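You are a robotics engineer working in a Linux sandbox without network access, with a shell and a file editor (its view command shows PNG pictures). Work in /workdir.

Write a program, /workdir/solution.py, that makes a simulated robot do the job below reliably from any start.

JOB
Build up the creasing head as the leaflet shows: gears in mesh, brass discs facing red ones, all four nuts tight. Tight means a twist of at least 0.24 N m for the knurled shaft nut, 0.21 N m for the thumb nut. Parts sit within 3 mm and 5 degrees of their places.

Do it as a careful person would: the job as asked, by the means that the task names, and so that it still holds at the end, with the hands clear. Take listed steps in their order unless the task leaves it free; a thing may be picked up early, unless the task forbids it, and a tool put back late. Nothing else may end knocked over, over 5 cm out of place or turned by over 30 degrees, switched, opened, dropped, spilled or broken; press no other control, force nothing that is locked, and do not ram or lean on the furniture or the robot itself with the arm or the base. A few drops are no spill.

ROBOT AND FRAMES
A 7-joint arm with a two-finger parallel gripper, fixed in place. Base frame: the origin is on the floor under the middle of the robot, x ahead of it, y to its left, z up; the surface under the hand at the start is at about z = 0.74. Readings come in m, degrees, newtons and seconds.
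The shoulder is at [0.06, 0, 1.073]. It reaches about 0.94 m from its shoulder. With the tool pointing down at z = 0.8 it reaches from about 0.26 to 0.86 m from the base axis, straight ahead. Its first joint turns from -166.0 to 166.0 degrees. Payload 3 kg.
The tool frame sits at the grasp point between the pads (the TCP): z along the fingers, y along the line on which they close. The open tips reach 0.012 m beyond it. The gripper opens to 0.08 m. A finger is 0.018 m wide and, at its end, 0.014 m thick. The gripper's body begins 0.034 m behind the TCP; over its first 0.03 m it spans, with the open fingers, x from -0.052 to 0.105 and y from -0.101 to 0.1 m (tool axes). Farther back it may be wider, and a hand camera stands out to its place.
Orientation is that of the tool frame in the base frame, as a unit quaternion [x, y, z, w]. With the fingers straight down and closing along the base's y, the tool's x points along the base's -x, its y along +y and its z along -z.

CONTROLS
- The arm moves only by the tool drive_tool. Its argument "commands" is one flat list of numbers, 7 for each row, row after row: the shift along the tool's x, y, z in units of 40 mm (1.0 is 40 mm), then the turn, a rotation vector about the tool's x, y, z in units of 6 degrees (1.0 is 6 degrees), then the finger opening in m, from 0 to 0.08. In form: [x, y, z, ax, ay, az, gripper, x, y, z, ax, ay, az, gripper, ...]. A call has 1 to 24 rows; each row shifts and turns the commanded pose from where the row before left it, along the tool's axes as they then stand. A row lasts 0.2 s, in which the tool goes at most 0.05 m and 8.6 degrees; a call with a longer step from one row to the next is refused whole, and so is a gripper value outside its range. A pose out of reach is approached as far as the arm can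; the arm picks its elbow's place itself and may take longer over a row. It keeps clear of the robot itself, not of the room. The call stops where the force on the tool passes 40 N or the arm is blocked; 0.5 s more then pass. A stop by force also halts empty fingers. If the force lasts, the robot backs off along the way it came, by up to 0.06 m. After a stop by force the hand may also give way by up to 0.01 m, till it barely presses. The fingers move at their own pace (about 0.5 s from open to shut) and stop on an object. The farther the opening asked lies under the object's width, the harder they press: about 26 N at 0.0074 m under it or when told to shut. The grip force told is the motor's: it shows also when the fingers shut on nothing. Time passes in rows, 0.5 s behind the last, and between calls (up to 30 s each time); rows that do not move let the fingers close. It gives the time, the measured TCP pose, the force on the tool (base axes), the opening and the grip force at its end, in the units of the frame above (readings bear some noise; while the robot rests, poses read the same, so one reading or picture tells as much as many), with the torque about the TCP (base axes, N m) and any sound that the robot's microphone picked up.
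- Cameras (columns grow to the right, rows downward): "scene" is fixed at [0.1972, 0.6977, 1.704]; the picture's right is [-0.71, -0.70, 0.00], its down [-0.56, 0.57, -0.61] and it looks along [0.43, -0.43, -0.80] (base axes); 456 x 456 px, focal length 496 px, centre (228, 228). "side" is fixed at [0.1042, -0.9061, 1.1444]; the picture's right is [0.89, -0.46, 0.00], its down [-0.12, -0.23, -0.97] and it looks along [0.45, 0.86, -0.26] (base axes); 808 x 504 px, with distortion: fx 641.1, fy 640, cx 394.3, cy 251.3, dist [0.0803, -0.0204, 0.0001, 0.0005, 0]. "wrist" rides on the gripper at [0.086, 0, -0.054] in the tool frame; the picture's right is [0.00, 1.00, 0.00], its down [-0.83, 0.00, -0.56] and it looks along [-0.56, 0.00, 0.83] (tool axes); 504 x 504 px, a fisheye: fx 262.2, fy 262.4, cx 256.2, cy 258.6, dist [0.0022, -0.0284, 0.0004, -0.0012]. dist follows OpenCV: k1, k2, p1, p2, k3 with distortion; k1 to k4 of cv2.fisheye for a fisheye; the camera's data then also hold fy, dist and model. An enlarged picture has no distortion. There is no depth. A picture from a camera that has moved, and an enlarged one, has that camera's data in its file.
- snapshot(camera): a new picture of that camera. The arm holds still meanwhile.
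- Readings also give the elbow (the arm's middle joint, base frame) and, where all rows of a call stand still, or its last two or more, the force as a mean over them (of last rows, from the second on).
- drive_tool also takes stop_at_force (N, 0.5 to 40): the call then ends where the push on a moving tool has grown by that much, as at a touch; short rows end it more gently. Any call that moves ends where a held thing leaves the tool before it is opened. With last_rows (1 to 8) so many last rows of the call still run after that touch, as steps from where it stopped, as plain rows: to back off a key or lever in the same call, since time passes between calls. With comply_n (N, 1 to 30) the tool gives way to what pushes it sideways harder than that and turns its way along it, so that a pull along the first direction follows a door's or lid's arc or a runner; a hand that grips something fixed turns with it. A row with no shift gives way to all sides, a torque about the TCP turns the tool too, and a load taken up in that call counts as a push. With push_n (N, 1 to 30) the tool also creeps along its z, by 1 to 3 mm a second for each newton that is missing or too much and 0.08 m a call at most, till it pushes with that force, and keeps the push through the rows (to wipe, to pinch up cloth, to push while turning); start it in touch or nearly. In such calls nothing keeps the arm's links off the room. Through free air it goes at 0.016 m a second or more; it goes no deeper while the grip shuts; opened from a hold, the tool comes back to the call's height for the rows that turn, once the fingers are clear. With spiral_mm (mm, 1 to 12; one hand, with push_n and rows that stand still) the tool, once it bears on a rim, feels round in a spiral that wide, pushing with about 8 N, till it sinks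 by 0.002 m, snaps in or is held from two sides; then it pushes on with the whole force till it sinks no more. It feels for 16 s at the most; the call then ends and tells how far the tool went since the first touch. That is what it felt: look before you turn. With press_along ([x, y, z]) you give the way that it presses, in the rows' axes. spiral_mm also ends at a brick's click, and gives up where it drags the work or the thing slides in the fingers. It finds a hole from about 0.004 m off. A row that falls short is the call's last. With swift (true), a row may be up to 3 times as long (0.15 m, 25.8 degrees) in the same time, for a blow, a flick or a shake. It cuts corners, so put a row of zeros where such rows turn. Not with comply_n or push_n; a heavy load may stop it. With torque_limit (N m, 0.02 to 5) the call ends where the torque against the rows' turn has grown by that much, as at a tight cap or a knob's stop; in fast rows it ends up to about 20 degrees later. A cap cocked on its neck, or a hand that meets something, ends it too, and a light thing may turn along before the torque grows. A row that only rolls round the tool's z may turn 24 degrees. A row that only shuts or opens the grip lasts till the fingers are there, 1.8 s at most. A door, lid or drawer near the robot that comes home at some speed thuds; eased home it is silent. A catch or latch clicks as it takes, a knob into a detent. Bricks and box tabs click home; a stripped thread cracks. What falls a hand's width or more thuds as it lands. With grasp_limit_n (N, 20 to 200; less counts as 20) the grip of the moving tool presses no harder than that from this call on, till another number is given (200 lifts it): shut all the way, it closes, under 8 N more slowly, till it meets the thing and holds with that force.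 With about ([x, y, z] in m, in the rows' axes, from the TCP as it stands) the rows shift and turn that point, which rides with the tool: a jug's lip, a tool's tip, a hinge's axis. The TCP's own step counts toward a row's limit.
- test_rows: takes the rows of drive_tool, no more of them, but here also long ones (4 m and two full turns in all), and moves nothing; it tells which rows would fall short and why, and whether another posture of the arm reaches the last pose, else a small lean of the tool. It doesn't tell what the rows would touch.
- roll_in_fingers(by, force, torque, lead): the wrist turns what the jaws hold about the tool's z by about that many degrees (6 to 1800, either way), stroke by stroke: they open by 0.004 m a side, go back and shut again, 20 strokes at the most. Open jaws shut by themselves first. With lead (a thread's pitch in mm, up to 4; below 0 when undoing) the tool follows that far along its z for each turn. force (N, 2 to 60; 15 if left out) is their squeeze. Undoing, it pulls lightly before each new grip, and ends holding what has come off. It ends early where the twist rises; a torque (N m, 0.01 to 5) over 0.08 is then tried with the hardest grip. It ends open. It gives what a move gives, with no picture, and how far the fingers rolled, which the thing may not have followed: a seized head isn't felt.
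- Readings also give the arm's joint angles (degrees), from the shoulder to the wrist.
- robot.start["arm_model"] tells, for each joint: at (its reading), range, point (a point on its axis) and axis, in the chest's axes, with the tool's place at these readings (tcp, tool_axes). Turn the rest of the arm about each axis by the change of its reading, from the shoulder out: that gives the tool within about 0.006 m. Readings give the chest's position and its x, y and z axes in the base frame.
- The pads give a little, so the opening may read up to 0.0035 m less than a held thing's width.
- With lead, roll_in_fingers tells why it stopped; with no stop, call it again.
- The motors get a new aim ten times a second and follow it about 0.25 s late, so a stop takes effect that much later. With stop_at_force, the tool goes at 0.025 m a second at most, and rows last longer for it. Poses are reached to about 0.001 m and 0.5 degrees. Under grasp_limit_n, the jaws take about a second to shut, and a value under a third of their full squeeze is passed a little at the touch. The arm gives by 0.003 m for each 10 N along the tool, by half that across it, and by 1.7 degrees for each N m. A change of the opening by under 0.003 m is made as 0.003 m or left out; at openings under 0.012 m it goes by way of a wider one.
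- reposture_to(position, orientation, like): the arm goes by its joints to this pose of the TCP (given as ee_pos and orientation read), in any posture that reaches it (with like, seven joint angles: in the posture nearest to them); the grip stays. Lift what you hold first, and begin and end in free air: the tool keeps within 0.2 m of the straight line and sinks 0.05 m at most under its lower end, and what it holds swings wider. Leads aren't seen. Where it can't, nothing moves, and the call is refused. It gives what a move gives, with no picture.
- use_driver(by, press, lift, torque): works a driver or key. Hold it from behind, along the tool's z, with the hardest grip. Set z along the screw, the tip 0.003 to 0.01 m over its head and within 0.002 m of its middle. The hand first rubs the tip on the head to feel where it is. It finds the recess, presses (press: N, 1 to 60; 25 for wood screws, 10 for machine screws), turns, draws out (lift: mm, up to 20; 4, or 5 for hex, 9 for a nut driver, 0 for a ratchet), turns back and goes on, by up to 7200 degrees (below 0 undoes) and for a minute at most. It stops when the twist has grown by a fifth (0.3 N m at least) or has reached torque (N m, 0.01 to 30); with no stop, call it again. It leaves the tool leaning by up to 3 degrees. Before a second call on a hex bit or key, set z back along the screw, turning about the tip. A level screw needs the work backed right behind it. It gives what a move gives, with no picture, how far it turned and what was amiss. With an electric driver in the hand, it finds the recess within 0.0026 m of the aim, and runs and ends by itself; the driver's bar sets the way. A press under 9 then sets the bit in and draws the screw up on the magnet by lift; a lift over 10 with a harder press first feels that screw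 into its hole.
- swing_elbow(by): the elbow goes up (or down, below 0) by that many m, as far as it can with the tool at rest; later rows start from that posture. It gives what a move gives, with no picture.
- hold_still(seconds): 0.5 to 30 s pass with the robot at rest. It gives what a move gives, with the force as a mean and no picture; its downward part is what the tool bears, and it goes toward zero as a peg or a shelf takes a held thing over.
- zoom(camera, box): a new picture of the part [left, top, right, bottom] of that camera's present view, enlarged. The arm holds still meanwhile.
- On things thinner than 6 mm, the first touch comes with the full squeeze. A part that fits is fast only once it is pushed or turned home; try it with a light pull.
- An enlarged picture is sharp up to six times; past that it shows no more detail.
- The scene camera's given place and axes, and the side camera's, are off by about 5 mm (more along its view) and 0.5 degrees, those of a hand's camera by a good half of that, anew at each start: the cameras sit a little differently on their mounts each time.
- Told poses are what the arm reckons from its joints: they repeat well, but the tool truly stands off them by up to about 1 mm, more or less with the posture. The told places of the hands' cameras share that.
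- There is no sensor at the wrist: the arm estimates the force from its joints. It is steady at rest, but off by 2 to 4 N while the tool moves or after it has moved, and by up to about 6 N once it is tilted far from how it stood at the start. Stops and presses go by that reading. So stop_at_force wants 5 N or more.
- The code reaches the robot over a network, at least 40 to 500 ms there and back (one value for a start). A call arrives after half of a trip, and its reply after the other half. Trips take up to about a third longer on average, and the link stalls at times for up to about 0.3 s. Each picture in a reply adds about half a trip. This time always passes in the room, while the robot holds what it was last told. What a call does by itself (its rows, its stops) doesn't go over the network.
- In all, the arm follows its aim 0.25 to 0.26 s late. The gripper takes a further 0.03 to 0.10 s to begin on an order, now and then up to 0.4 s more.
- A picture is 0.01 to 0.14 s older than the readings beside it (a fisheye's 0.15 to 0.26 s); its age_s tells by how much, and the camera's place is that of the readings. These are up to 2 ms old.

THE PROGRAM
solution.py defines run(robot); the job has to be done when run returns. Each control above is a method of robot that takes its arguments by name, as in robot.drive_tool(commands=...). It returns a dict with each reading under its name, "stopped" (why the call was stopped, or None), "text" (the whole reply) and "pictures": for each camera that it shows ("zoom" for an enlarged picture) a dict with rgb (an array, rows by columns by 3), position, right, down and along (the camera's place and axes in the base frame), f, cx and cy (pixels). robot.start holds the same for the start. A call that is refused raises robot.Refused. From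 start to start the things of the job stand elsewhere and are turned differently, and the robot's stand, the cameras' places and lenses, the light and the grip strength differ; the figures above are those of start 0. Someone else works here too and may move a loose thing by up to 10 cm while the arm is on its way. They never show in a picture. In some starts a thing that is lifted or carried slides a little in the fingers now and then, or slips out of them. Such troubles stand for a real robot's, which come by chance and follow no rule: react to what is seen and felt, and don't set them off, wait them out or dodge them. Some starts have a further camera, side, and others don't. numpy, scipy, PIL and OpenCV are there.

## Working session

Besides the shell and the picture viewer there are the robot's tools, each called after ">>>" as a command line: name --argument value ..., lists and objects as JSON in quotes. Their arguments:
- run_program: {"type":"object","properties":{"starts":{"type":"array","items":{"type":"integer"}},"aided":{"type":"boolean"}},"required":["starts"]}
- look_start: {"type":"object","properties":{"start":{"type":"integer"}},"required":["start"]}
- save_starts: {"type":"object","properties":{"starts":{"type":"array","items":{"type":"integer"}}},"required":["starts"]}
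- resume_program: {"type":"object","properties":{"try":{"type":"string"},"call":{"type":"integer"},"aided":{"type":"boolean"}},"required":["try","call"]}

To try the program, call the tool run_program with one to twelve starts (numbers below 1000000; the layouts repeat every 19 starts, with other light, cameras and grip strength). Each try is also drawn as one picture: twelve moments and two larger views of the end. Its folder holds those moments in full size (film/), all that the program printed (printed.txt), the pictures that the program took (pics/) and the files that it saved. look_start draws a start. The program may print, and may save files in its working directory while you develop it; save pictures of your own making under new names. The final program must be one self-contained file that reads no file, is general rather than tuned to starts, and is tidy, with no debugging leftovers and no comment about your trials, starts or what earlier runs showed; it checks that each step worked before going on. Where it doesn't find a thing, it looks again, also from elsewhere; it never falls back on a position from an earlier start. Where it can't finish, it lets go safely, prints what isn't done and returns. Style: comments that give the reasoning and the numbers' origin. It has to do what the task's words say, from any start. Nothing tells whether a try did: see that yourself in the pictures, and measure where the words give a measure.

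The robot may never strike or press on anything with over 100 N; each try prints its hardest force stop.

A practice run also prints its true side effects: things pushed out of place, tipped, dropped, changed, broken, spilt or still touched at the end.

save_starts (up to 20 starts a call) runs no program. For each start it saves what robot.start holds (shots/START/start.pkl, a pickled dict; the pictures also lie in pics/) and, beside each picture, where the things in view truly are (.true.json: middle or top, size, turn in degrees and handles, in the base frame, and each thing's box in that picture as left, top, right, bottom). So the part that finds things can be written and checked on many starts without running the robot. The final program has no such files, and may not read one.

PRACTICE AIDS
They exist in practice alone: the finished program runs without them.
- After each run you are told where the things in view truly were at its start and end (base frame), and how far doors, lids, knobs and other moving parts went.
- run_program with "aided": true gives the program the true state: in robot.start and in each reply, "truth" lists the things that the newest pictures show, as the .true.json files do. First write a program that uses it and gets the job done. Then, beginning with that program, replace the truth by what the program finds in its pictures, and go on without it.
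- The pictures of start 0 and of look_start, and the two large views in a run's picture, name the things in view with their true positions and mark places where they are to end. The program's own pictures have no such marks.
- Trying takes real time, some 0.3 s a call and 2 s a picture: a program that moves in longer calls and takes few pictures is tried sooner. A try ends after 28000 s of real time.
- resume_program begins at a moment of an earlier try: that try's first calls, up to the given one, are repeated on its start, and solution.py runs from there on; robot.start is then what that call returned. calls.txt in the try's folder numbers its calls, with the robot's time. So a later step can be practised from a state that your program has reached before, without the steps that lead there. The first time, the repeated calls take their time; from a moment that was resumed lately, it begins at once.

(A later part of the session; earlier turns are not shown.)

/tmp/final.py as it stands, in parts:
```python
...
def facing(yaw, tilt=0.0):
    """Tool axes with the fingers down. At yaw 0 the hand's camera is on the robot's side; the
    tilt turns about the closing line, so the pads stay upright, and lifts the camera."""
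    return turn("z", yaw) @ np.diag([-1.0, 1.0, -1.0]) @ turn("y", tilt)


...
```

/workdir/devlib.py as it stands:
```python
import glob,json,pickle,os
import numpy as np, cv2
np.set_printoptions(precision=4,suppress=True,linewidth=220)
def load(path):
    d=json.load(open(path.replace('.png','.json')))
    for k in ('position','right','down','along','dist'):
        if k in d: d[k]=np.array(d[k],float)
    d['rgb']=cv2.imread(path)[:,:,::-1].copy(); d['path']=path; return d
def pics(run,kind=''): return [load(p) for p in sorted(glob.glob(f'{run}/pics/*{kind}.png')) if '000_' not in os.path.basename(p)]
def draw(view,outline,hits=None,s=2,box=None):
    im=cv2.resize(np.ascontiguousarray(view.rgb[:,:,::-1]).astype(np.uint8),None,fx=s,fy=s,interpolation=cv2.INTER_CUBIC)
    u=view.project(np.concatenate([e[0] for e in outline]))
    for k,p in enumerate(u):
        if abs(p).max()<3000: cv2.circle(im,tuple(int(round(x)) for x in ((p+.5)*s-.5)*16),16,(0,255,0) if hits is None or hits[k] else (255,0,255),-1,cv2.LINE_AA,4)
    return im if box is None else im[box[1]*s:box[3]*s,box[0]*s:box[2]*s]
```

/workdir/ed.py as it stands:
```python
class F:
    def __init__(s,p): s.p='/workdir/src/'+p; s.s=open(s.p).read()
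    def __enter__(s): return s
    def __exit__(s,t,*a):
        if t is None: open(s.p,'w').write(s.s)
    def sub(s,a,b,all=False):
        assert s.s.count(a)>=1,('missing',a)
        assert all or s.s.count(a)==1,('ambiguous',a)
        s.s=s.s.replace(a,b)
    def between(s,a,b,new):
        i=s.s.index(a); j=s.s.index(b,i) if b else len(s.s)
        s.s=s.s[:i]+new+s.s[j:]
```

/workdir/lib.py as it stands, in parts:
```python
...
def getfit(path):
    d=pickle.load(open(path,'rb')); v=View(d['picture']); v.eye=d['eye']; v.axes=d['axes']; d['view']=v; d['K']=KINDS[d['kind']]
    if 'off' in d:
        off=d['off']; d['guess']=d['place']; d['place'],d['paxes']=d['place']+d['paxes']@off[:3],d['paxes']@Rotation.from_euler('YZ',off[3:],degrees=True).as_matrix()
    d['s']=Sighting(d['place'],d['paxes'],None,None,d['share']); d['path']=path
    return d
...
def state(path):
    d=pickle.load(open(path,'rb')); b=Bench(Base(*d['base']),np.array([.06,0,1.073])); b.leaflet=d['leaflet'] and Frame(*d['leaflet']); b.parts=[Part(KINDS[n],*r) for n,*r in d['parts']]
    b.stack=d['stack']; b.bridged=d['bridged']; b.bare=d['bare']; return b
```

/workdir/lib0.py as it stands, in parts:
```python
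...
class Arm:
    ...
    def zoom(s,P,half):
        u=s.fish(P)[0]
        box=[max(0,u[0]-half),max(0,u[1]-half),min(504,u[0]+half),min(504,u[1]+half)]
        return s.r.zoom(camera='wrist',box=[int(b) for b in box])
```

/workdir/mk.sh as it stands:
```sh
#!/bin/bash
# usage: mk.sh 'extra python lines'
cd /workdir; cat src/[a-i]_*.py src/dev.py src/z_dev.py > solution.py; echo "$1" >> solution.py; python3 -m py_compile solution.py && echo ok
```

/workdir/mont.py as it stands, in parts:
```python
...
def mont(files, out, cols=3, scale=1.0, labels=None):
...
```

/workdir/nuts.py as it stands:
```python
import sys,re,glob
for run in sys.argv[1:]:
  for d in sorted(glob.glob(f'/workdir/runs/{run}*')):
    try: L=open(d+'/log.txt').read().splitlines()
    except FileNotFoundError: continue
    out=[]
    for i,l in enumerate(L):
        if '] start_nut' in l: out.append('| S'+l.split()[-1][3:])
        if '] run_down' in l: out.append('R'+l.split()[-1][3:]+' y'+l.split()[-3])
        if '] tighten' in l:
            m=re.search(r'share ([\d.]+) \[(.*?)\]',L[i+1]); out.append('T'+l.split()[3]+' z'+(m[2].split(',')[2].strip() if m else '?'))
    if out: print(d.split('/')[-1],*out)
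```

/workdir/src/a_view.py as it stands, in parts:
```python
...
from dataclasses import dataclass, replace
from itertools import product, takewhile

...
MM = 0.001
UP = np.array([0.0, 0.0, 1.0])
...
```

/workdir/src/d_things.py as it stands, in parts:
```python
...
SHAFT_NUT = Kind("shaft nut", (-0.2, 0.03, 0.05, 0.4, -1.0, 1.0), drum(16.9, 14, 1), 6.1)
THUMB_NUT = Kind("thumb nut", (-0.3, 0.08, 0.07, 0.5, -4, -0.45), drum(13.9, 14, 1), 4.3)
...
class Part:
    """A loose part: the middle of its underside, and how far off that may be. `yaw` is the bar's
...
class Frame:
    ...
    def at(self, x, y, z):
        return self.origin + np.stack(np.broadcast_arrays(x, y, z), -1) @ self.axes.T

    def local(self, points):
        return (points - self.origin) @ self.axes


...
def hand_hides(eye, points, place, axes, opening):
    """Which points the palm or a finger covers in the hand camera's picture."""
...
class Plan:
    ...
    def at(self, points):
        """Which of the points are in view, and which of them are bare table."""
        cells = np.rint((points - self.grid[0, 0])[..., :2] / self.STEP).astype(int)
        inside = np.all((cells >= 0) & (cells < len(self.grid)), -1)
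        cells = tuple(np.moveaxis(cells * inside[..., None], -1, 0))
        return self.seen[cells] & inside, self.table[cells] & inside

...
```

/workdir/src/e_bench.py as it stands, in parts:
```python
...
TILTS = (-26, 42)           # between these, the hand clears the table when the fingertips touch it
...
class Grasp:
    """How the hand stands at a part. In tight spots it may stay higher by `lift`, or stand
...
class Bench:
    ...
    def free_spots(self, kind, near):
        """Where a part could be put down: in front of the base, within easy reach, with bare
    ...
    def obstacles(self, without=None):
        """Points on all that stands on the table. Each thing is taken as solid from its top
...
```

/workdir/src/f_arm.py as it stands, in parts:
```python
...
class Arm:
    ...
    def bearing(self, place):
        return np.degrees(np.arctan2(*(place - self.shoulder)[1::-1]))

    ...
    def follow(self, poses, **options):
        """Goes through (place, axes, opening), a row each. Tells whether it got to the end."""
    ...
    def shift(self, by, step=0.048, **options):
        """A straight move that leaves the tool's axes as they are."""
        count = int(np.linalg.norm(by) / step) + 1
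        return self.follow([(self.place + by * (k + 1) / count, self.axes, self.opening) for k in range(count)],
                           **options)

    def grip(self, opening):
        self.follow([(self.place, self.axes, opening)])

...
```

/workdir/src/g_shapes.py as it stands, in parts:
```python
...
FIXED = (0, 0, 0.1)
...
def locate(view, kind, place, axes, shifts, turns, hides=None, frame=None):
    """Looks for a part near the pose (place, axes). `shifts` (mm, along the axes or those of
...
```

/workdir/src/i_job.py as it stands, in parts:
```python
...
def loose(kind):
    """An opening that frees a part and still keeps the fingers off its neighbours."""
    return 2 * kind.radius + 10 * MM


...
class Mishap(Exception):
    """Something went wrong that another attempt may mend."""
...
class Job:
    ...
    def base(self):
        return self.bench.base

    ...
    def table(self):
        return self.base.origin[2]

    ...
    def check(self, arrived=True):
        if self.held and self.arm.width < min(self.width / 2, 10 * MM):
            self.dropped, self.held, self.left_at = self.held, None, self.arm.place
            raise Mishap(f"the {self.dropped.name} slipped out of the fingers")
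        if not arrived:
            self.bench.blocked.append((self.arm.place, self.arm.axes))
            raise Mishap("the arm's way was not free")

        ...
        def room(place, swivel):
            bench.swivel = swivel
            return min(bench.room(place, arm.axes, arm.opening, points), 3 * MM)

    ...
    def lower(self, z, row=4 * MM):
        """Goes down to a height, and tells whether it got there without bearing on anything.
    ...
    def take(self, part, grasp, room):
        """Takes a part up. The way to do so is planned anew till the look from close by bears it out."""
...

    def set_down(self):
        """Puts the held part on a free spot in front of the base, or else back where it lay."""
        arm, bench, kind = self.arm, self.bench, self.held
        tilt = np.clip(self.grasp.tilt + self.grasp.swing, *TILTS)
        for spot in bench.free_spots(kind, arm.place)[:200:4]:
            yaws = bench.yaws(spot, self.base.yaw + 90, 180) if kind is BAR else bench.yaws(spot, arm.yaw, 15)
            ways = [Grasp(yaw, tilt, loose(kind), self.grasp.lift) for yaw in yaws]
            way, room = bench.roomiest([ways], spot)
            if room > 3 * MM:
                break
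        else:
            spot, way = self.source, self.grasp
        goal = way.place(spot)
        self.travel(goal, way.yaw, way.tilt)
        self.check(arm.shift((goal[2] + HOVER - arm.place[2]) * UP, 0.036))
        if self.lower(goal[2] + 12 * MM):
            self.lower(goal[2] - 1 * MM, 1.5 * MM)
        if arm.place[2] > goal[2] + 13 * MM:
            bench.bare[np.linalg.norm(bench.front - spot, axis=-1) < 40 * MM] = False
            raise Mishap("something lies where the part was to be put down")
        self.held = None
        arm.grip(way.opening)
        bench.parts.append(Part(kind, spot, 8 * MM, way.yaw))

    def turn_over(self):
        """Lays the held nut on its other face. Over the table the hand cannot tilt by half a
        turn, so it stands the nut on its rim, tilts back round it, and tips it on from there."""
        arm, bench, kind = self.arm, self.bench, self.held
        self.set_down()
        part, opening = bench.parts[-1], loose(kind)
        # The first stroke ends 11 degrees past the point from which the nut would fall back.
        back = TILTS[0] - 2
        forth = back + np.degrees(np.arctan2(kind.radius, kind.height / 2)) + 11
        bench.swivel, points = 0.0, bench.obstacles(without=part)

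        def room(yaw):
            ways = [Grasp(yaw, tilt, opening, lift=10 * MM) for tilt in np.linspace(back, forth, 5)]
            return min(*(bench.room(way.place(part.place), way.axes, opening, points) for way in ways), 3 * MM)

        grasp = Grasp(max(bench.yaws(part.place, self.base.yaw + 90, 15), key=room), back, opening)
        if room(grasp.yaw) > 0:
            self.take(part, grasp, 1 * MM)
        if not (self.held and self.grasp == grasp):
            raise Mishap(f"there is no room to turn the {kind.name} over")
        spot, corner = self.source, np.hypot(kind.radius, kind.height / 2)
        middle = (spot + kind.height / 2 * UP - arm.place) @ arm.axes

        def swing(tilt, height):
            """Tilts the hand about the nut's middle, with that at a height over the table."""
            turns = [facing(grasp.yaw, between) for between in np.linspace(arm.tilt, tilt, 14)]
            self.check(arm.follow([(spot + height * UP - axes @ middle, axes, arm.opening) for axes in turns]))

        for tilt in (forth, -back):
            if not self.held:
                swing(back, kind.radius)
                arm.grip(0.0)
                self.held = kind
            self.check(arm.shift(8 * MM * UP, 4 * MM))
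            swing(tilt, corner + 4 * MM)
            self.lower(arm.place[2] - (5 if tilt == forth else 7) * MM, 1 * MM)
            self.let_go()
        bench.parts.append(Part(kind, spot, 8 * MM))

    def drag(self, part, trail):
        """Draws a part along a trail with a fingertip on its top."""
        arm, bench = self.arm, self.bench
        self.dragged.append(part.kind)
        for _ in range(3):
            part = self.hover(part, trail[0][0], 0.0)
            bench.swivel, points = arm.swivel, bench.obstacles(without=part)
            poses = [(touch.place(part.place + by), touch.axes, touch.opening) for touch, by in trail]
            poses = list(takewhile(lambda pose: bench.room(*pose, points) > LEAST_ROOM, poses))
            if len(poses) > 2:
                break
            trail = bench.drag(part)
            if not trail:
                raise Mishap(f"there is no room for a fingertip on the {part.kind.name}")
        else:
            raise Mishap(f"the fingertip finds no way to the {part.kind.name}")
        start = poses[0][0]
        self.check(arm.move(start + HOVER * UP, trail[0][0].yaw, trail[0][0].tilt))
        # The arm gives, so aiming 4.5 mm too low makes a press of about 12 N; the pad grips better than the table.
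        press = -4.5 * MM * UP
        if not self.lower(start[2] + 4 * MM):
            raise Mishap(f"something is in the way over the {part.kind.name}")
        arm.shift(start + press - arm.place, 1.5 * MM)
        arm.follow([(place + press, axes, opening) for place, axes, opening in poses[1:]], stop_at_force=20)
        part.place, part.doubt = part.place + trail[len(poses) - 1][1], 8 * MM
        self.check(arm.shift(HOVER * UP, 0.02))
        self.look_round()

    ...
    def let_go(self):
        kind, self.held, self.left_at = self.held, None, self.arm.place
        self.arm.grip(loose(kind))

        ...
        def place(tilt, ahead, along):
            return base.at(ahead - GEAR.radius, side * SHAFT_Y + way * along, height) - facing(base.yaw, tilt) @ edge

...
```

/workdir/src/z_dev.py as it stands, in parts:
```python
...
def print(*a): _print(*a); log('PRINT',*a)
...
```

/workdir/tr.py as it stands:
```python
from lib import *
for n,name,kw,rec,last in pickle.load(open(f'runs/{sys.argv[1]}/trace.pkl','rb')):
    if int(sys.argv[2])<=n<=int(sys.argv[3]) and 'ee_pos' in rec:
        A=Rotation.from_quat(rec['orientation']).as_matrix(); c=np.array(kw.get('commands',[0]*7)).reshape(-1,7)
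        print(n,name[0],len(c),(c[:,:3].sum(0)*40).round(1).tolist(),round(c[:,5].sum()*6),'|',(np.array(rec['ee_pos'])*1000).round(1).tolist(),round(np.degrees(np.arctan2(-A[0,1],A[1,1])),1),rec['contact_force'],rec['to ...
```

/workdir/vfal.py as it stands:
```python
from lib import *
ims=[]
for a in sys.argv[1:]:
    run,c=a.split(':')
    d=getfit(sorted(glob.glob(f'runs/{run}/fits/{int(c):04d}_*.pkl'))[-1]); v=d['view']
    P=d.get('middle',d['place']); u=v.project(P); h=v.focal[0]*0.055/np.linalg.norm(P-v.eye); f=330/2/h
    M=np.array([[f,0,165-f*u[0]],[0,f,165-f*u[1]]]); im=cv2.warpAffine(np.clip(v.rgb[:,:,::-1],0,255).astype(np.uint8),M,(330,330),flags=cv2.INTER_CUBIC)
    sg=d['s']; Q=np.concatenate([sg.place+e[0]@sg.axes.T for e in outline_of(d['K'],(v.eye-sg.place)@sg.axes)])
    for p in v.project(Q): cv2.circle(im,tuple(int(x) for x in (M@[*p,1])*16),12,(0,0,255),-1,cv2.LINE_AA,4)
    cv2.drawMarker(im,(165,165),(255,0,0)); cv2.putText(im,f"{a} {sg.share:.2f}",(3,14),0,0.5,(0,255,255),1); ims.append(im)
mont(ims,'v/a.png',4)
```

>>> resume_program --try "038_start126" --call 343

```text
start 126: the program ran to its end; ended at 949 s after 162 calls; force stops 0; side effects: none; picture: runs/041_start126/film.png
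truly, at the start (base frame, m): drive gear middle [0.76, 0.364, 0.746], turned -88.0 degrees; short blue spacer middle [0.568, -0.082, 0.746], turned -54.0 degrees; brass creasing disc middle [0.387, 0.539, 0.747], turned 119.0 degrees; long yellow spacer middle [0.891, 0.014, 0.754], turned 132.0 degrees; brass creasing disc middle [0.507, 0.489, 0.747], turned -107.0 degrees; medium green spacer middle [0.684, -0.01, 0.75], turned -76.0 degrees; brass creasing disc middle [0.568, 0.243, 0.747], turned -111.0 degrees; drive gear middle [0.77, 0.237, 0.746], turned 67.0 degrees; short blue spacer middle [0.776, -0.003, 0.746], turned -168.0 degrees; red grooved disc middle [0.366, -0.142, 0.747], turned -62.0 degrees; long yellow spacer middle [0.781, 0.136, 0.754], turned 47.0 degrees; red grooved disc middle [0.685, -0.131, 0.747], turned -141.0 degrees; medium green spacer middle [0.509, 0.354, 0.75], turned -73.0 degrees; red grooved disc middle [0.816, -0.189, 0.747], turned 2.0 degrees; bridge bar middle [0.495, 0.073, 0.746], turned 43.0 degrees; knurled shaft nut middle [0.595, -0.32, 0.747], turned -139.0 degrees
truly, at the end (base frame, m): drive gear middle [0.66, 0.124, 0.766], turned -82.0 degrees; short blue spacer middle [0.66, 0.125, 0.778], turned -61.0 degrees; brass creasing disc middle [0.66, 0.175, 0.867], turned 119.0 degrees; long yellow spacer middle [0.66, 0.175, 0.812], turned 59.0 degrees; brass creasing disc middle [0.66, 0.174, 0.833], turned -112.0 degrees; medium green spacer middle [0.66, 0.175, 0.85], turned -76.0 degrees; brass creasing disc middle [0.66, 0.175, 0.791], turned -180.0 degrees; drive gear middle [0.66, 0.175, 0.766], turned 36.0 degrees; short blue spacer middle [0.66, 0.175, 0.778], turned -175.0 degrees; red grooved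 disc middle [0.66, 0.125, 0.867], turned -62.0 degrees; long yellow spacer middle [0.66, 0.125, 0.812], turned 46.0 degrees; red grooved disc middle [0.66, 0.125, 0.791], turned -149.0 degrees; medium green spacer middle [0.66, 0.125, 0.85], turned -68.0 degrees; red grooved disc middle [0.66, 0.125, 0.833], turned 4.0 degrees; bridge bar middle [0.495, 0.073, 0.746], turned 43.0 degrees; knurled shaft nut middle [0.595, -0.32, 0.747], turned -139.0 degrees
Trying again: there is no room to turn the shaft nut over.
Trying again: there is no room to turn the shaft nut over.
Trying again: the thread did not take the shaft nut, so it has been turned over.
done 17 sim 949s real 321s
```

```bash
cd /workdir; cut -c1-140 runs/041_start126/log.txt | head -70; python3 tr.py 041_start126 359 380; python3 - <<'E'
from lib import *
fs=sorted(glob.glob('runs/041_start126/pics/*zoom.png')); print(fs)
mont([cv2.resize(cv2.imread(f),(330,330)) for f in fs[:4]],'v/a.png',4)
E
```

```text
[343 628s] choose shaft nut at [-248.3, 229.3] doubt 2.2 yaw 90 tilt 0 op 50 lift 0 aside 0 swing 0 room 5.0
[346 633s]    hover shaft nut share 0.64 [0.4, -2.9, 0.0] [0.0, -0.0]
[349 640s] draw_in z 0.015 reach 0.518
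[349 640s] take width 0.0334 grip 30.4 z 0.7529 F [0.1, -0.9, 1.1] swivel 10
[349 640s] get_at shaft nut yaw 90 tilt 0 op 50 lift 0 aside 0 swing 0 room 5.0
[355 651s] set_down [-295.0, 185.0] z 0.7522
[359 663s]    hover shaft nut share 0.65 [0.4, 0.2, 0.0] [-0.0, -0.0]
[362 669s] draw_in z 0.017 reach 0.453
[362 669s] take width 0.0334 grip 29.7 z 0.7562 F [-0.5, 0.1, 1.1] swivel 11
[366 677s] let_go z 0.7621 yaw 120.0
[374 692s] let_go z 0.7664 yaw 119.9
[375 692s] turn_over at [-295.2, 185.4] yaw 120
[378 696s] == 16 start the shaft nut by the red label
[378 696s] choose shaft nut at [-297.0, 188.4] doubt 2.0 yaw 90 tilt 0 op 50 lift 0 aside 0 swing 0 room 5.0
[379 699s] lift_elbow 1.3 -> 0.6 moved [0.1, 0.3, 0.3]
[382 703s]    hover shaft nut share 0.63 [0.7, -4.0, -0.0] [0.0, 0.0]
[385 709s] draw_in z 0.015 reach 0.454
[385 709s] take width 0.0327 grip 30.0 z 0.7525 F [1.2, 0.5, 0.7] swivel -6
[385 709s] get_at shaft nut yaw 90 tilt 0 op 50 lift 0 aside 0 swing 0 room 5.0
[388 714s]    inspect shaft nut share 0.72 [-0.0, 0.1, 1.3] [0.2, -0.0]
[399 736s] lift_elbow -28.1 -> -0.0 moved [-0.2, -0.1, 45.3]
[405 747s] set_down [-145.0, 50.0] z 0.7526
[409 759s]    hover shaft nut share 0.69 [1.3, -0.4, -0.0] [0.0, -0.0]
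[413 766s]    hover shaft nut share 0.65 [0.6, -3.7, 0.0] [0.0, -0.0]
[416 773s] draw_in z 0.015 reach 0.498
[416 773s] take width 0.0334 grip 29.9 z 0.7526 F [2.2, 0.2, 0.0] swivel 0
[416 773s] PRINT Trying again: there is no room to turn the shaft nut over.
[419 777s]    inspect shaft nut share 0.77 [-0.6, 0.1, 1.3] [-0.2, -0.0]
[433 804s] set_down [-190.0, 5.0] z 0.7535
[437 816s]    hover shaft nut share 0.67 [0.3, 0.9, 0.1] [0.0, -0.0]
[439 823s] lift_elbow 10.3 -> 0.1 moved [-0.6, -0.2, -0.4]
[442 826s]    hover shaft nut share 0.67 [-0.2, -3.9, 0.0] [0.0, 0.0]
[445 833s] draw_in z 0.015 reach 0.438
[445 833s] take width 0.0334 grip 30.2 z 0.7531 F [1.5, -3.0, -1.2] swivel 2
[445 833s] PRINT Trying again: there is no room to turn the shaft nut over.
[448 837s]    inspect shaft nut share 0.77 [-0.1, 0.0, 0.9] [0.3, -0.0]
[462 864s] set_down [-145.0, -160.0] z 0.7535
[466 876s]    hover shaft nut share 0.74 [1.4, -0.3, 0.1] [0.0, -0.0]
[469 882s] draw_in z 0.017 reach 0.457
[469 882s] take width 0.0334 grip 29.9 z 0.7568 F [1.2, -1.0, -0.2] swivel -11
[473 890s] let_go z 0.7615 yaw 75.0
[480 905s] let_go z 0.7659 yaw 75.0
[480 905s] turn_over at [-143.7, -159.3] yaw 75
[480 905s] PRINT Trying again: the thread did not take the shaft nut, so it has been turned over.
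[483 908s] choose shaft nut at [-142.6, -158.4] doubt 2.0 yaw 90 tilt 0 op 50 lift 0 aside 0 swing 0 room 5.0
[485 914s] lift_elbow -35.3 -> 0.1 moved [0.5, 0.7, 49.8]
[488 918s]    hover shaft nut share 0.67 [0.2, -3.8, 0.0] [0.0, -0.0]
[491 924s] draw_in z 0.015 reach 0.457
[491 924s] take width 0.0334 grip 29.4 z 0.7531 F [2.9, 0.3, 2.3] swivel -1
[491 924s] get_at shaft nut yaw 90 tilt 0 op 50 lift 0 aside 0 swing 0 room 5.0
[494 928s]    inspect shaft nut share 0.77 [0.5, 0.0, 0.9] [0.0, 0.0]
[503 946s] let_go z 0.897 yaw 40.0
[503 946s] start_nut underside 0.1442
360 d 1 [-1.1, 0.1, 0.2] 0 | [365.2, 332.6, 801.1] 120.2 [0.0, -0.8, 2.0] 0.06 0.0433 
361 d 12 [21.1, 0.0, 39.7] 0 | [365.8, 332.9, 756.4] 120.2 [-0.4, 0.1, 1.3] 0.18 0.0433 
362 d 1 [0.0, 0.0, 0.0] 0 | [365.6, 332.8, 756.2] 120.2 [-0.5, 0.1, 1.1] 0.17 0.0334 
363 d 3 [-3.8, 0.0, -7.1] 0 | [366.0, 332.7, 764.8] 120.1 [-1.4, 0.0, -2.4] -0.05 0.0334 
364 d 14 [-17.7, 0.0, -2.4] 0 | [360.0, 343.3, 766.8] 120.1 [2.1, -0.9, -1.7] -0.37 0.0334 
365 d 6 [-3.9, 0.0, 3.2] 0 | [359.9, 344.0, 762.0] 119.9 [2.2, -1.8, -0.6] -0.21 0.0334 
366 d 1 [0.0, 0.0, 0.0] 0 | [359.9, 344.0, 762.1] 119.9 [2.1, -1.9, 0.2] -0.2 0.0433 
368 d 14 [14.3, 0.0, -2.3] 0 | [365.9, 332.8, 766.7] 120.2 [-1.1, 0.2, -1.2] 0.15 0.0433 
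369 d 1 [0.0, 0.0, 0.0] 0 | [365.6, 332.9, 766.3] 120.0 [-0.9, 0.0, -1.6] 0.21 0.0327 
370 d 3 [-3.8, 0.0, -7.1] 0 | [365.7, 333.0, 774.6] 120.0 [-1.0, -0.2, -3.3] -0.08 0.0327 
371 d 14 [-9.0, 0.0, 5.1] 0 | [361.3, 341.5, 770.4] 120.0 [1.6, 0.2, -1.0] -0.13 0.0327 
372 d 8 [-3.3, 0.0, 6.2] 0 | [360.6, 342.3, 766.4] 120.0 [1.1, 0.3, 1.7] -0.05 0.0327 in row 8: the force on the tool 
373 d 5 [-1.9, -0.0, 3.6] 0 | [360.6, 342.4, 766.4] 120.0 [1.2, 0.0, 1.5] 0.0 0.0327 in row 4: the force on the tool 
374 d 1 [0.0, 0.0, 0.0] 0 | [360.6, 342.4, 766.4] 120.0 [1.3, -0.1, 1.3] -0.01 0.0433 
376 d 6 [99.8, 0.5, -187.6] 0 | [360.1, 341.5, 978.9] 120.1 [1.4, 0.3, -1.6] -0.3 0.0433 
377 d 1 [0.0, 0.0, 0.0] 0 | [360.4, 341.5, 979.2] 120.0 [1.1, 0.5, -1.6] -0.3 0.0802 
379 r 1 [0, 0, 0] 0 | [360.6, 341.7, 979.7] 120.0 [2.2, -0.4, -0.5] -0.26 0.0802 
380 d 6 [3.6, -0.9, 1.9] 29 | [362.8, 338.2, 978.3] 89.8 [0.9, -1.8, -0.5] 0.06 0.0502 
['runs/041_start126/pics/392_zoom.png', 'runs/041_start126/pics/417_zoom.png', 'runs/041_start126/pics/425_zoom.png', 'runs/041_start126/pics/439_zoom.png', 'runs/041_start126/pics/472_zoom.png', 'runs/041_start126/pics/502_zoom.png', 'runs/041_start126/pics/550_zoom.png']
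```

View /workdir/v/a.png

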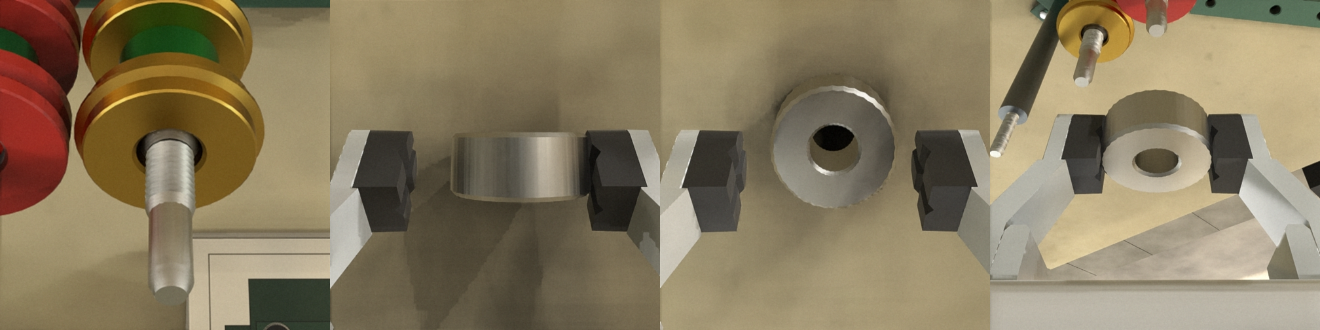

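```bash
cd /workdir; python3 - <<'E'
from ed import F
with F('i_job.py') as f:
    f.sub('''    def set_down(self):
        """Puts the held part on a free spot in front of the base, or else back where it lay."""
''','''    def set_down(self, suits=None):
        """Puts the held part on a free spot in front of the base (one that passes the test
        `suits`, if that is given), or else back where it lay."""
''')
    f.sub("        for spot in bench.free_spots(kind, arm.place)[:200:4]:\n","        for spot in islice(filter(suits or len, bench.free_spots(kind, arm.place)[::4]), 50):\n")
    a=f.s.index("    def turn_over(self):"); b=f.s.index("    def drag(self, part, trail):")
    f.s=f.s[:a]+'''    def turn_over(self):
        """Lays the held nut on its other face. Over the table the hand cannot tilt by half a
        turn, so it stands the nut on its rim, tilts back round it, and tips it on from there.
        It tilts in the arm's own plane, so that the elbow stays up."""
        arm, bench, kind, points = self.arm, self.bench, self.held, self.bench.obstacles()
        # The first stroke ends 11 degrees past the point from which the nut would fall back.
        back = TILTS[0] - 2
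        forth = back + np.degrees(np.arctan2(kind.radius, kind.height / 2)) + 11

        def ways(spot):
            return [Grasp(arm.bearing(spot), tilt, loose(kind), lift)
                    for tilt, lift in np.linspace((back, 0), (forth, 8 * MM), 5)]

        def suits(spot):
            bench.swivel = 0.0
            return all(bench.room(way.place(spot), way.axes, way.opening, points) > 1 * MM for way in ways(spot))

        def swing(tilt, height):
            """Tilts the hand about the nut's middle, with that at a height over the table."""
            turns = [facing(grasp.yaw, between) for between in np.linspace(arm.tilt, tilt, 14)]
            self.check(arm.follow([(self.source + height * UP - axes @ middle, axes, arm.opening) for axes in turns]))

        def tip(tilt, sink):
            self.check(arm.shift(8 * MM * UP, 4 * MM))
            swing(tilt, np.hypot(kind.radius, kind.height / 2) + 4 * MM)
            self.lower(arm.place[2] - sink, 1 * MM)
            self.let_go()

        self.set_down(suits)
        part = bench.parts[-1]
        grasp = ways(part.place)[0]
        if suits(part.place):
            self.take(part, grasp, 1 * MM)
        if not (self.held and self.grasp == grasp):
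            raise Mishap(f"there is no room to turn the {kind.name} over")
        middle = (self.source + kind.height / 2 * UP - arm.place) @ arm.axes
        tip(forth, 5 * MM)
        swing(back, kind.radius)
        arm.grip(0.0)
        self.held = kind
        tip(-back, 6 * MM)
        bench.parts.append(Part(kind, self.source, 8 * MM))

'''+f.s[b:]
with F('i_job.py') as f:
    f.sub("def set_down(self, suits=None):","def set_down(self, suits=lambda spot: True):")
    f.sub("filter(suits or len, ","filter(suits, ")
    f.sub('''        """Puts the held part on a free spot in front of the base (one that passes the test
        `suits`, if that is given), or else back where it lay."""
''','''        """Puts the held part on a free spot in front of the base that suits, or else back where it lay."""
''')
E
grep -n "itertools" src/*.py; sed -i 's/from itertools import product, takewhile/from itertools import islice, product, takewhile/' src/a_view.py; grep -n "itertools" src/*.py
cat > t_flip.py <<'E'
from lib import *
import time,re
for path in sorted(glob.glob('runs/03[58]_*/state16.pkl'))+sorted(glob.glob('runs/038_*/state21.pkl')):
    b=state(path); kind=SHAFT_NUT if '16.pkl' in path else THUMB_NUT; points=b.obstacles(); t=time.time()
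    back=-28; forth=back+np.degrees(np.arctan2(kind.radius,kind.height/2))+11
    def suits(spot):
        be=np.degrees(np.arctan2(*(spot-b.shoulder)[1::-1]))
        return all(b.room(w.place(spot),w.axes,w.opening,points)>1*MM for w in [Grasp(be,t,loose(kind),l) for t,l in np.linspace((back,0),(forth,8*MM),5)])
    S=b.free_spots(kind,b.base.at(0,0,0.15))[::4]; ok=[i for i,s in enumerate(S) if suits(s)]
    print(path[5:-4],len(S),len(ok),ok[:1],ok and (b.base.local(S[ok[0]])*1000).round()[:2], ok and np.hypot(*(S[ok[0]]-b.shoulder)[:2]).round(2))
E
python3 t_flip.py
```

```text
src/a_view.py:18:from itertools import product, takewhile
src/a_view.py:18:from itertools import islice, product, takewhile
035_start102/state16 110 12 [37] [-175.  305.] 0.55
035_start105/state16 121 20 [18] [-220. -205.] 0.53
035_start106/state16 86 8 [19] [-160. -295.] 0.56
035_start107/state16 100 19 [8] [-160.  140.] 0.53
035_start110/state16 87 9 [8] [-145.  260.] 0.55
035_start113/state16 116 13 [1] [-145.  185.] 0.52
035_start120/state16 146 22 [17] [-145. -220.] 0.55
035_start97/state16 111 18 [15] [-235. -190.] 0.53
035_start98/state16 100 22 [30] [-205.  260.] 0.57
035_start99/state16 102 17 [13] [-160.  230.] 0.52
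038_start114/state16 113 18 [22] [-160.  260.] 0.54
038_start115/state16 128 19 [37] [-145.  305.] 0.59
038_start117/state16 96 25 [22] [-220.  230.] 0.54
038_start118/state16 95 19 [16] [-160.  245.] 0.53
038_start119/state16 117 15 [28] [-160. -295.] 0.53
038_start121/state16 112 16 [10] [-145.  215.] 0.53
038_start122/state16 93 20 [1] [-160.  230.] 0.58
038_start123/state16 131 25 [2] [-175.  155.] 0.54
038_start126/state16 94 14 [40] [-220.  305.] 0.59
038_start128/state16 93 9 [38] [-265.  275.] 0.54
038_start131/state16 115 19 [4] [-160. -160.] 0.54
038_start132/state16 119 14 [15] [-190. -175.] 0.57
038_start114/state21 125 14 [26] [-145.  215.] 0.53
038_start115/state21 141 25 [48] [-145. -310.] 0.59
038_start118/state21 107 13 [23] [-160.  290.] 0.56
038_start121/state21 119 14 [27] [-160.  260.] 0.54
038_start122/state21 108 27 [11] [-145.  245.] 0.6
038_start123/state21 139 30 [5] [-175.  125.] 0.53
038_start126/state21 114 24 [7] [-160.  170.] 0.54
038_start131/state21 127 19 [35] [-220. -220.] 0.53
038_start132/state21 139 22 [21] [-145.  215.] 0.53
```

```bash
cd /workdir; ./mk.sh "$(cat hook_flip.txt)
RESUME='/workdir/runs/038_start126/state16.pkl'
def HOOK(job):
    for kind in (SHAFT_NUT,THUMB_NUT): job.attempt(flip_hook(kind),job)"
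```

```text
ok
```

>>> resume_program --try "038_start126" --call 343

```text
start 126: the program ran to its end; ended at 1799 s after 744 calls; force stops 0; side effects: none; picture: runs/042_start126/film.png
truly, at the start (base frame, m): drive gear middle [0.76, 0.364, 0.746], turned -88.0 degrees; short blue spacer middle [0.568, -0.082, 0.746], turned -54.0 degrees; brass creasing disc middle [0.387, 0.539, 0.747], turned 119.0 degrees; long yellow spacer middle [0.891, 0.014, 0.754], turned 132.0 degrees; brass creasing disc middle [0.507, 0.489, 0.747], turned -107.0 degrees; medium green spacer middle [0.684, -0.01, 0.75], turned -76.0 degrees; brass creasing disc middle [0.568, 0.243, 0.747], turned -111.0 degrees; drive gear middle [0.77, 0.237, 0.746], turned 67.0 degrees; short blue spacer middle [0.776, -0.003, 0.746], turned -168.0 degrees; red grooved disc middle [0.366, -0.142, 0.747], turned -62.0 degrees; long yellow spacer middle [0.781, 0.136, 0.754], turned 47.0 degrees; red grooved disc middle [0.685, -0.131, 0.747], turned -141.0 degrees; medium green spacer middle [0.509, 0.354, 0.75], turned -73.0 degrees; red grooved disc middle [0.816, -0.189, 0.747], turned 2.0 degrees; bridge bar middle [0.495, 0.073, 0.746], turned 43.0 degrees; knurled shaft nut middle [0.595, -0.32, 0.747], turned -139.0 degrees
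truly, at the end (base frame, m): drive gear middle [0.66, 0.124, 0.766], turned -83.0 degrees; short blue spacer middle [0.66, 0.125, 0.778], turned -64.0 degrees; brass creasing disc middle [0.66, 0.175, 0.867], turned 112.0 degrees; long yellow spacer middle [0.66, 0.175, 0.812], turned 55.0 degrees; brass creasing disc middle [0.66, 0.174, 0.833], turned -117.0 degrees; medium green spacer middle [0.66, 0.175, 0.85], turned -82.0 degrees; brass creasing disc middle [0.66, 0.175, 0.791], turned 178.0 degrees; drive gear middle [0.66, 0.175, 0.766], turned 35.0 degrees; short blue spacer middle [0.66, 0.175, 0.778], turned -177.0 degrees; red grooved disc middle [0.66, 0.125, 0.867], turned -74.0 degrees; long yellow spacer middle [0.66, 0.125, 0.812], turned 40.0 degrees; red grooved disc middle [0.66, 0.125, 0.791], turned -154.0 degrees; medium green spacer middle [0.66, 0.125, 0.85], turned -78.0 degrees; red grooved disc middle [0.66, 0.125, 0.833], turned -4.0 degrees; bridge bar middle [0.66, 0.149, 0.905], turned 90.0 degrees; knurled shaft nut middle [0.66, 0.125, 0.881], turned -58.0 degrees
Trying again: the shaft nut cannot be made out from close by.
Trying again: the thread did not take the shaft nut, so it has been turned over.
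Trying again: the thread did not take the thumb nut, so it has been turned over.
done 25 sim 1799s real 1923s
```

```bash
cd /workdir; grep -v "get_at\|draw_in" runs/042_start126/log.txt | cut -c1-130 | head -120; python3 nuts.py 042
```

```text
[343 628s] choose shaft nut at [-248.3, 229.3] doubt 2.2 yaw 90 tilt 0 op 50 lift 0 aside 0 swing 0 room 5.0
[346 633s]    hover shaft nut share 0.64 [0.4, -2.9, 0.0] [0.0, -0.0]
[349 640s] take width 0.0334 grip 30.4 z 0.7528 F [0.2, 0.0, 0.1] swivel 10
[355 652s] set_down [-190.0, 275.0] z 0.7529
[359 664s]    hover shaft nut share 0.26 [-5.3, -8.1, -0.0] [-0.0, 0.0]
[359 664s]   FALLEN shaft nut share 0.47 [-180.5, 286.4, 0.0] yaw -134 lean 0 1s
[359 664s] PRINT Trying again: the shaft nut cannot be made out from close by.
[362 670s] choose shaft nut at [-64.2, -470.6] doubt 3.9 yaw 90 tilt 0 op 50 lift 0 aside 0 swing 0 room 5.0
[365 678s]    hover shaft nut share 0.71 [0.0, -2.8, 0.0] [0.0, -0.0]
[368 684s] take width 0.0331 grip 30.3 z 0.7532 F [-0.2, -0.3, -0.7] swivel 6
[374 700s] set_down [-145.0, 185.0] z 0.7536
[378 712s]    hover shaft nut share 0.81 [-2.9, -4.1, 0.0] [0.0, 0.0]
[381 718s] take width 0.0331 grip 30.6 z 0.7564 F [2.3, -0.7, 1.2] swivel -15
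[385 726s] let_go z 0.7611 yaw 36.3
[393 743s] let_go z 0.7657 yaw 36.3
[395 743s] turn_over at [-144.7, 185.9] yaw 36
[398 748s] choose thumb nut at [19.2, 254.1] doubt 4.3 yaw 90 tilt 0 op 44 lift 0 aside 0 swing 0 room 5.0
[400 752s] lift_elbow 17.9 -> 0.2 moved [0.1, 0.3, 10.4]
[403 756s]    hover thumb nut share 0.72 [-1.2, -2.1, -0.0] [0.0, -0.0]
[406 763s] take width 0.027 grip 30.0 z 0.7531 F [1.4, -1.3, -1.7] swivel 7
[412 775s] set_down [-250.0, 335.0] z 0.752
[416 787s]    hover thumb nut share 0.78 [-2.2, -3.1, -0.1] [0.0, -0.0]
[419 793s] take width 0.027 grip 30.1 z 0.7561 F [1.3, -0.3, 0.1] swivel -3
[423 801s] let_go z 0.7587 yaw 54.1
[430 815s] let_go z 0.7657 yaw 54.2
[431 815s] turn_over at [-249.2, 336.2] yaw 54
[434 818s] == 16 start the shaft nut by the red label
[434 818s] choose shaft nut at [-144.9, 190.3] doubt 2.0 yaw 90 tilt 0 op 50 lift 0 aside 0 swing 0 room 5.0
[437 824s]    hover shaft nut share 0.68 [-1.1, -3.6, 0.0] [0.0, 0.0]
[440 830s] take width 0.0331 grip 29.7 z 0.7531 F [1.2, -0.4, 1.2] swivel 4
[443 834s]    inspect shaft nut share 0.75 [0.6, 0.0, 0.6] [0.2, 0.0]
[457 862s] set_down [-325.0, 320.0] z 0.7551
[461 874s]    hover shaft nut share 0.80 [-0.5, -2.1, 0.0] [-0.0, -0.0]
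[464 880s] take width 0.0334 grip 29.8 z 0.757 F [1.4, 0.8, 1.2] swivel -3
[468 888s] let_go z 0.762 yaw 59.6
[474 901s] let_go z 0.766 yaw 59.6
[474 901s] turn_over at [-325.2, 321.2] yaw 60
[474 901s] PRINT Trying again: the thread did not take the shaft nut, so it has been turned over.
[477 904s] choose shaft nut at [-325.2, 326.7] doubt 2.0 yaw 90 tilt 0 op 50 lift 0 aside 0 swing 0 room 5.0
[480 909s]    hover shaft nut share 0.60 [-0.7, -2.3, -0.0] [0.0, -0.0]
[483 916s] take width 0.0327 grip 30.3 z 0.7526 F [1.4, -1.1, 0.6] swivel 4
[486 921s]    inspect shaft nut share 0.73 [-0.5, 0.0, 1.4] [0.0, 0.0]
[496 939s] let_go z 0.8963 yaw 40.0
[496 939s] start_nut underside 0.1440
[496 939s] == 17 tighten the shaft nut by the red label
[606 1093s] run_down z 0.8873 yaw 96 underside 0.1333
[643 1127s] tighten 0.49 yaw 41
[646 1130s]    behold shaft nut share 0.69 [-0.1, 0.0, -0.4] [0.0, 0.0]
[646 1130s] == 18 start the shaft nut by the yellow label
[646 1130s] choose shaft nut at [-189.3, 274.6] doubt 2.7 yaw 90 tilt 0 op 50 lift 0 aside 0 swing 0 room 5.0
[649 1136s]    hover shaft nut share 0.65 [0.9, -2.9, 0.0] [0.0, 0.0]
[652 1142s] take width 0.0334 grip 30.0 z 0.7536 F [0.8, -2.8, 3.0] swivel 2
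[655 1146s]    inspect shaft nut share 0.73 [0.4, -0.0, 0.3] [0.2, -0.0]
[665 1165s] let_go z 0.8978 yaw 40.0
[665 1165s] start_nut underside 0.1444
[665 1165s] == 19 tighten the shaft nut by the yellow label
[775 1317s] run_down z 0.8882 yaw 73 underside 0.1337
[812 1351s] tighten 0.35 yaw 41
[815 1354s]    behold shaft nut share 0.72 [0.4, 0.2, 0.0] [0.0, 0.0]
[815 1354s] == 20 lay the bridge bar on
[815 1354s] choose bridge bar at [-166.2, -77.8] doubt 3.8 yaw 43 tilt 0 op 46 lift 0 aside 0 swing 0 room 5.0
[818 1359s]    hover bridge bar share 0.68 [-3.6, 0.0, 0.0] [0.0, 0.0]
[821 1366s] take width 0.0296 grip 30.3 z 0.7533 F [1.9, 0.5, 2.1] swivel -5
[824 1370s]    inspect bridge bar share 0.57 [0.6, 0.0, 0.4] [0.0, 0.1]
[829 1381s] let_go z 0.912 yaw 90.0
[832 1385s]    behold bridge bar share 0.67 [-0.0, -0.2, 0.1] [0.1, 0.1]
[832 1385s] == 21 start the thumb nut by the red label
[832 1385s] choose thumb nut at [-250.2, 335.4] doubt 2.0 yaw 90 tilt 0 op 44 lift 0 aside 0 swing 0 room 5.0
[835 1391s]    hover thumb nut share 0.64 [0.3, -1.8, -0.0] [-0.0, 0.0]
[838 1397s] take width 0.027 grip 30.1 z 0.7534 F [3.3, -1.1, 1.9] swivel -3
[841 1402s]    inspect thumb nut share 0.72 [0.2, 0.1, 0.3] [0.6, 0.0]
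[853 1425s] lift_elbow -22.2 -> -0.2 moved [-0.1, 0.2, 32.8]
[858 1435s] set_down [-160.0, 170.0] z 0.752
[862 1448s]    hover thumb nut share 0.81 [-1.4, -1.0, -0.1] [0.0, -0.0]
[865 1455s] take width 0.0266 grip 30.4 z 0.7564 F [2.2, -2.2, 1.8] swivel -7
[869 1463s] let_go z 0.7589 yaw 36.0
[875 1475s] let_go z 0.7657 yaw 36.0
[875 1475s] turn_over at [-157.8, 170.6] yaw 36
[875 1475s] PRINT Trying again: the thread did not take the thumb nut, so it has been turned over.
[878 1478s] choose thumb nut at [-156.8, 171.3] doubt 2.4 yaw 90 tilt 0 op 44 lift 0 aside 0 swing 0 room 5.0
[881 1484s]    hover thumb nut share 0.69 [0.0, -1.3, -0.0] [0.0, 0.0]
[884 1491s] take width 0.027 grip 29.7 z 0.7529 F [2.4, -0.1, 0.2] swivel 9
[887 1495s]    inspect thumb nut share 0.74 [-0.1, 0.0, 1.2] [0.7, 0.0]
[897 1514s] let_go z 0.9289 yaw -68.5
[897 1514s] start_nut underside 0.1775
[897 1514s] == 22 tighten the thumb nut by the red label
[942 1600s] run_down z 0.9257 yaw 127 underside 0.1700
[979 1634s] tighten 0.50 yaw 71
[982 1638s]    behold thumb nut share 0.76 [0.5, -0.2, -0.0] [0.0, 0.0]
[982 1638s] == 23 start the thumb nut by the yellow label
[982 1638s] choose thumb nut at [-200.1, -381.1] doubt 1.7 yaw 90 tilt 0 op 44 lift 0 aside 0 swing 0 room 5.0
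[985 1644s]    hover thumb nut share 0.69 [0.8, -2.2, -0.0] [0.0, -0.0]
[988 1650s] take width 0.0274 grip 30.0 z 0.7529 F [1.0, -2.5, 1.0] swivel -4
[991 1655s]    inspect thumb nut share 0.75 [0.4, 0.1, 0.7] [0.2, 0.0]
[1001 1675s] let_go z 0.9304 yaw -52.1
[1001 1675s] start_nut underside 0.1774
[1001 1675s] == 24 tighten the thumb nut by the yellow label
[1046 1758s] run_down z 0.9248 yaw 56 underside 0.1700
[1083 1793s] tighten 0.64 yaw 87
[1086 1797s]    behold thumb nut share 0.81 [0.2, -0.2, -0.5] [0.0, 0.0]
042_start126 | S440 R333 y96 T0.49 z-0.4 | S444 R337 y73 T0.35 z0.0 | S775 R700 y127 T0.50 z-0.0 | S774 R700 y56 T0.64 z-0.5
```

```bash
cd /workdir; python3 - <<'E'
from lib import *
b=state('runs/038_start126/state16.pkl')
d=getfit('runs/042_start126/fits/0359_hover.pkl'); print((b.base.local(d['guess'])*1000).round(1),(b.base.local(d['place'])*1000).round(1))
v=d['view']; pl,ax,op=d['tool']
s=locate(v,SHAFT_NUT,d['guess'],np.eye(3),[(-16,16,1),(-16,16,1),(0,0,.2)],[FIXED]*3,lambda p:hand_hides(v.eye,p,pl,ax,op)); print(s.share,s.shift*1000,(b.base.local(s.place)*1000).round(1))
s=locate(v,SHAFT_NUT,b.base.at(-.19,.275,0),np.eye(3),[(-16,16,1),(-16,16,1),(0,0,.2)],[FIXED]*3,lambda p:hand_hides(v.eye,p,pl,ax,op)); print(s.share,s.shift*1000,(b.base.local(s.place)*1000).round(1))
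E
python3 vfal.py 042_start126:359 042_start126:378; cat src/g_shapes.py | sed -n 55,140p
```

```text
[-178.3  290.5    0. ] [-183.6  282.4   -0. ]
0.7987421383647799 [-11.8966 -15.2152   0.0395] [-190.2  275.3    0. ]
0.7987421383647799 [-0.2379  0.2881  0.0502] [-190.2  275.3    0.1]
    turns: np.ndarray
    share: float


FIXED = (0, 0, 0.1)
ANY_TOOTH = (-9, 7.5, 1.5)
SURE = 0.4      # fits to a part that is there find over half of its outline, others under a quarter


def locate(view, kind, place, axes, shifts, turns, hides=None, frame=None):
    """Looks for a part near the pose (place, axes). `shifts` (mm, along the axes or those of
    `frame`) and `turns` each give three times from, to and step. All of these poses are tried,
    then the best is fitted, with the step as its leeway."""
    frame = axes if frame is None else frame

    def poses(off):
        return place + off[..., :3] @ frame.T, axes @ Rotation.from_euler("XYZ", off[..., 3:], degrees=True).as_matrix()

    def model(off):
        origin, turned = poses(off)
        return [(view, [(origin + points @ turned.T, tangents @ turned.T, outward @ turned.T, None)])]

    def samples(off):
        origin, turned = poses(off)
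        outline = outline_of(kind, (view.eye - origin) @ turned)
        local = [np.concatenate([edge[k] for edge in outline]) for k in range(3)]
        world = origin + local[0] @ turned.T
        shown = view.holds(view.project(world), 3)
        if hides:
            shown &= ~hides(world)
        return [values[shown] for values in local]

    ranges = np.vstack([np.array(shifts) * MM, turns])
    nothing = Sighting(place, axes, np.zeros(3), np.zeros(3), 0.0)
    points, tangents, outward = samples(np.zeros(6))
    if len(points) < 20:
        return nothing
    scale = view.focal[0] * MM / distance(place, view.eye)
    tries = np.stack(np.meshgrid(*[np.arange(low, high + step / 2, step) for low, high, step in ranges]), -1)
    tries = tries.reshape(-1, 6)
    normals = in_picture(view, model(np.zeros(6))[0][1])[1]
    origins, turned = poses(tries)
    off = tries[np.argmax(edge_scores(view, origins[:, None] + points @ turned.swapaxes(1, 2), normals, 0.4 * scale))]
    for reaches in ((1.2, 0.8), (0.6, 0.4, 0.3)):
        points, tangents, outward = samples(off)
        if len(points) < 20:
            return nothing
        off, (hits,) = fit_outlines(model, off, ranges[:, 2], np.maximum(scale * np.array(reaches), 1.5))
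    return Sighting(*poses(off), off[:3], off[3:], hits.mean())


def locate_fallen(view, kind, middle, table, hides, may_rest, axis):
    """Looks along the line of sight to `middle` for a ring that has been dropped: level, leaning or
    on its side, on the table or as high as the plate, as far as may_rest(middle, raised, leaning)
    allows. A spacer can look square from two sides, so a fit that keeps the `axis` seen before is
    preferred. Gives the part and the share of its outline that was found."""
    ray = unit(middle - view.eye)
    right = unit(cross(ray, view.axes[1]))
    frame = np.stack([right, cross(ray, right), ray], 1)
    turns = [(-6, 6, 6)] * 2 + [(-9, 4.5, 4.5) if kind is GEAR else FIXED]
    best, most = Sighting(middle, np.eye(3), np.zeros(3), np.zeros(3), 0.0), 0.0
    # The axes tried lie some 18 degrees apart, and each fit covers 9 to either side.
    for lean, count in ((0, 1), (18, 6), (36, 12), (54, 16), (72, 19), (90, 10)):
        yaws = np.arange(count) * (360 if lean < 90 else 180) / count
        rest = kind.height / 2 * np.cos(np.radians(lean)) + kind.radius * np.sin(np.radians(lean))
        for yaw, floor in product(yaws, (0, PLATE_TOP)):
            centre, leaning = view.eye + ray * (table + floor + rest - view.eye[2]) / ray[2], 0 < lean < 90
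            if may_rest(centre, floor > 0, leaning):
                axes = turn("z", yaw) @ turn("y", lean)
                axes = axes * [1, -1, -1] if axes[:, 2] @ ray > 0 else axes
                shifts = [(-7.5, 7.5, 1.25)] * 2 + [(0, 0, 3 if floor or leaning else 1)]
                seen = locate(view, kind, centre - kind.height / 2 * axes[:, 2], axes, shifts, turns, hides, frame)
                score = seen.share + 0.15 * (abs(seen.axes[:, 2] @ axis) > 0.96) - 0.05 * (floor > 0) - 0.05 * leaning
                if score > most:
                    best, most = seen, score
    centre, axis = best.place + kind.height / 2 * best.axes[:, 2], best.axes[:, 2] * np.sign(best.axes[2, 2])
    # A lean that is within 15 degrees of level or of lying makes no odds to the grasp.
    lean = np.degrees(np.arccos(min(axis[2], 1.0)))
    lean = 0.0 if lean < 15 else 90.0 if lean > 75 else lean
    part = Part(kind, centre, 1.5 * MM, np.degrees(np.arctan2(axis[1], axis[0])), lean)
    foot = centre[2] - part.height / 2
    part.place[2] = foot if foot > table + 3 * MM else table
    return part, best.share
```

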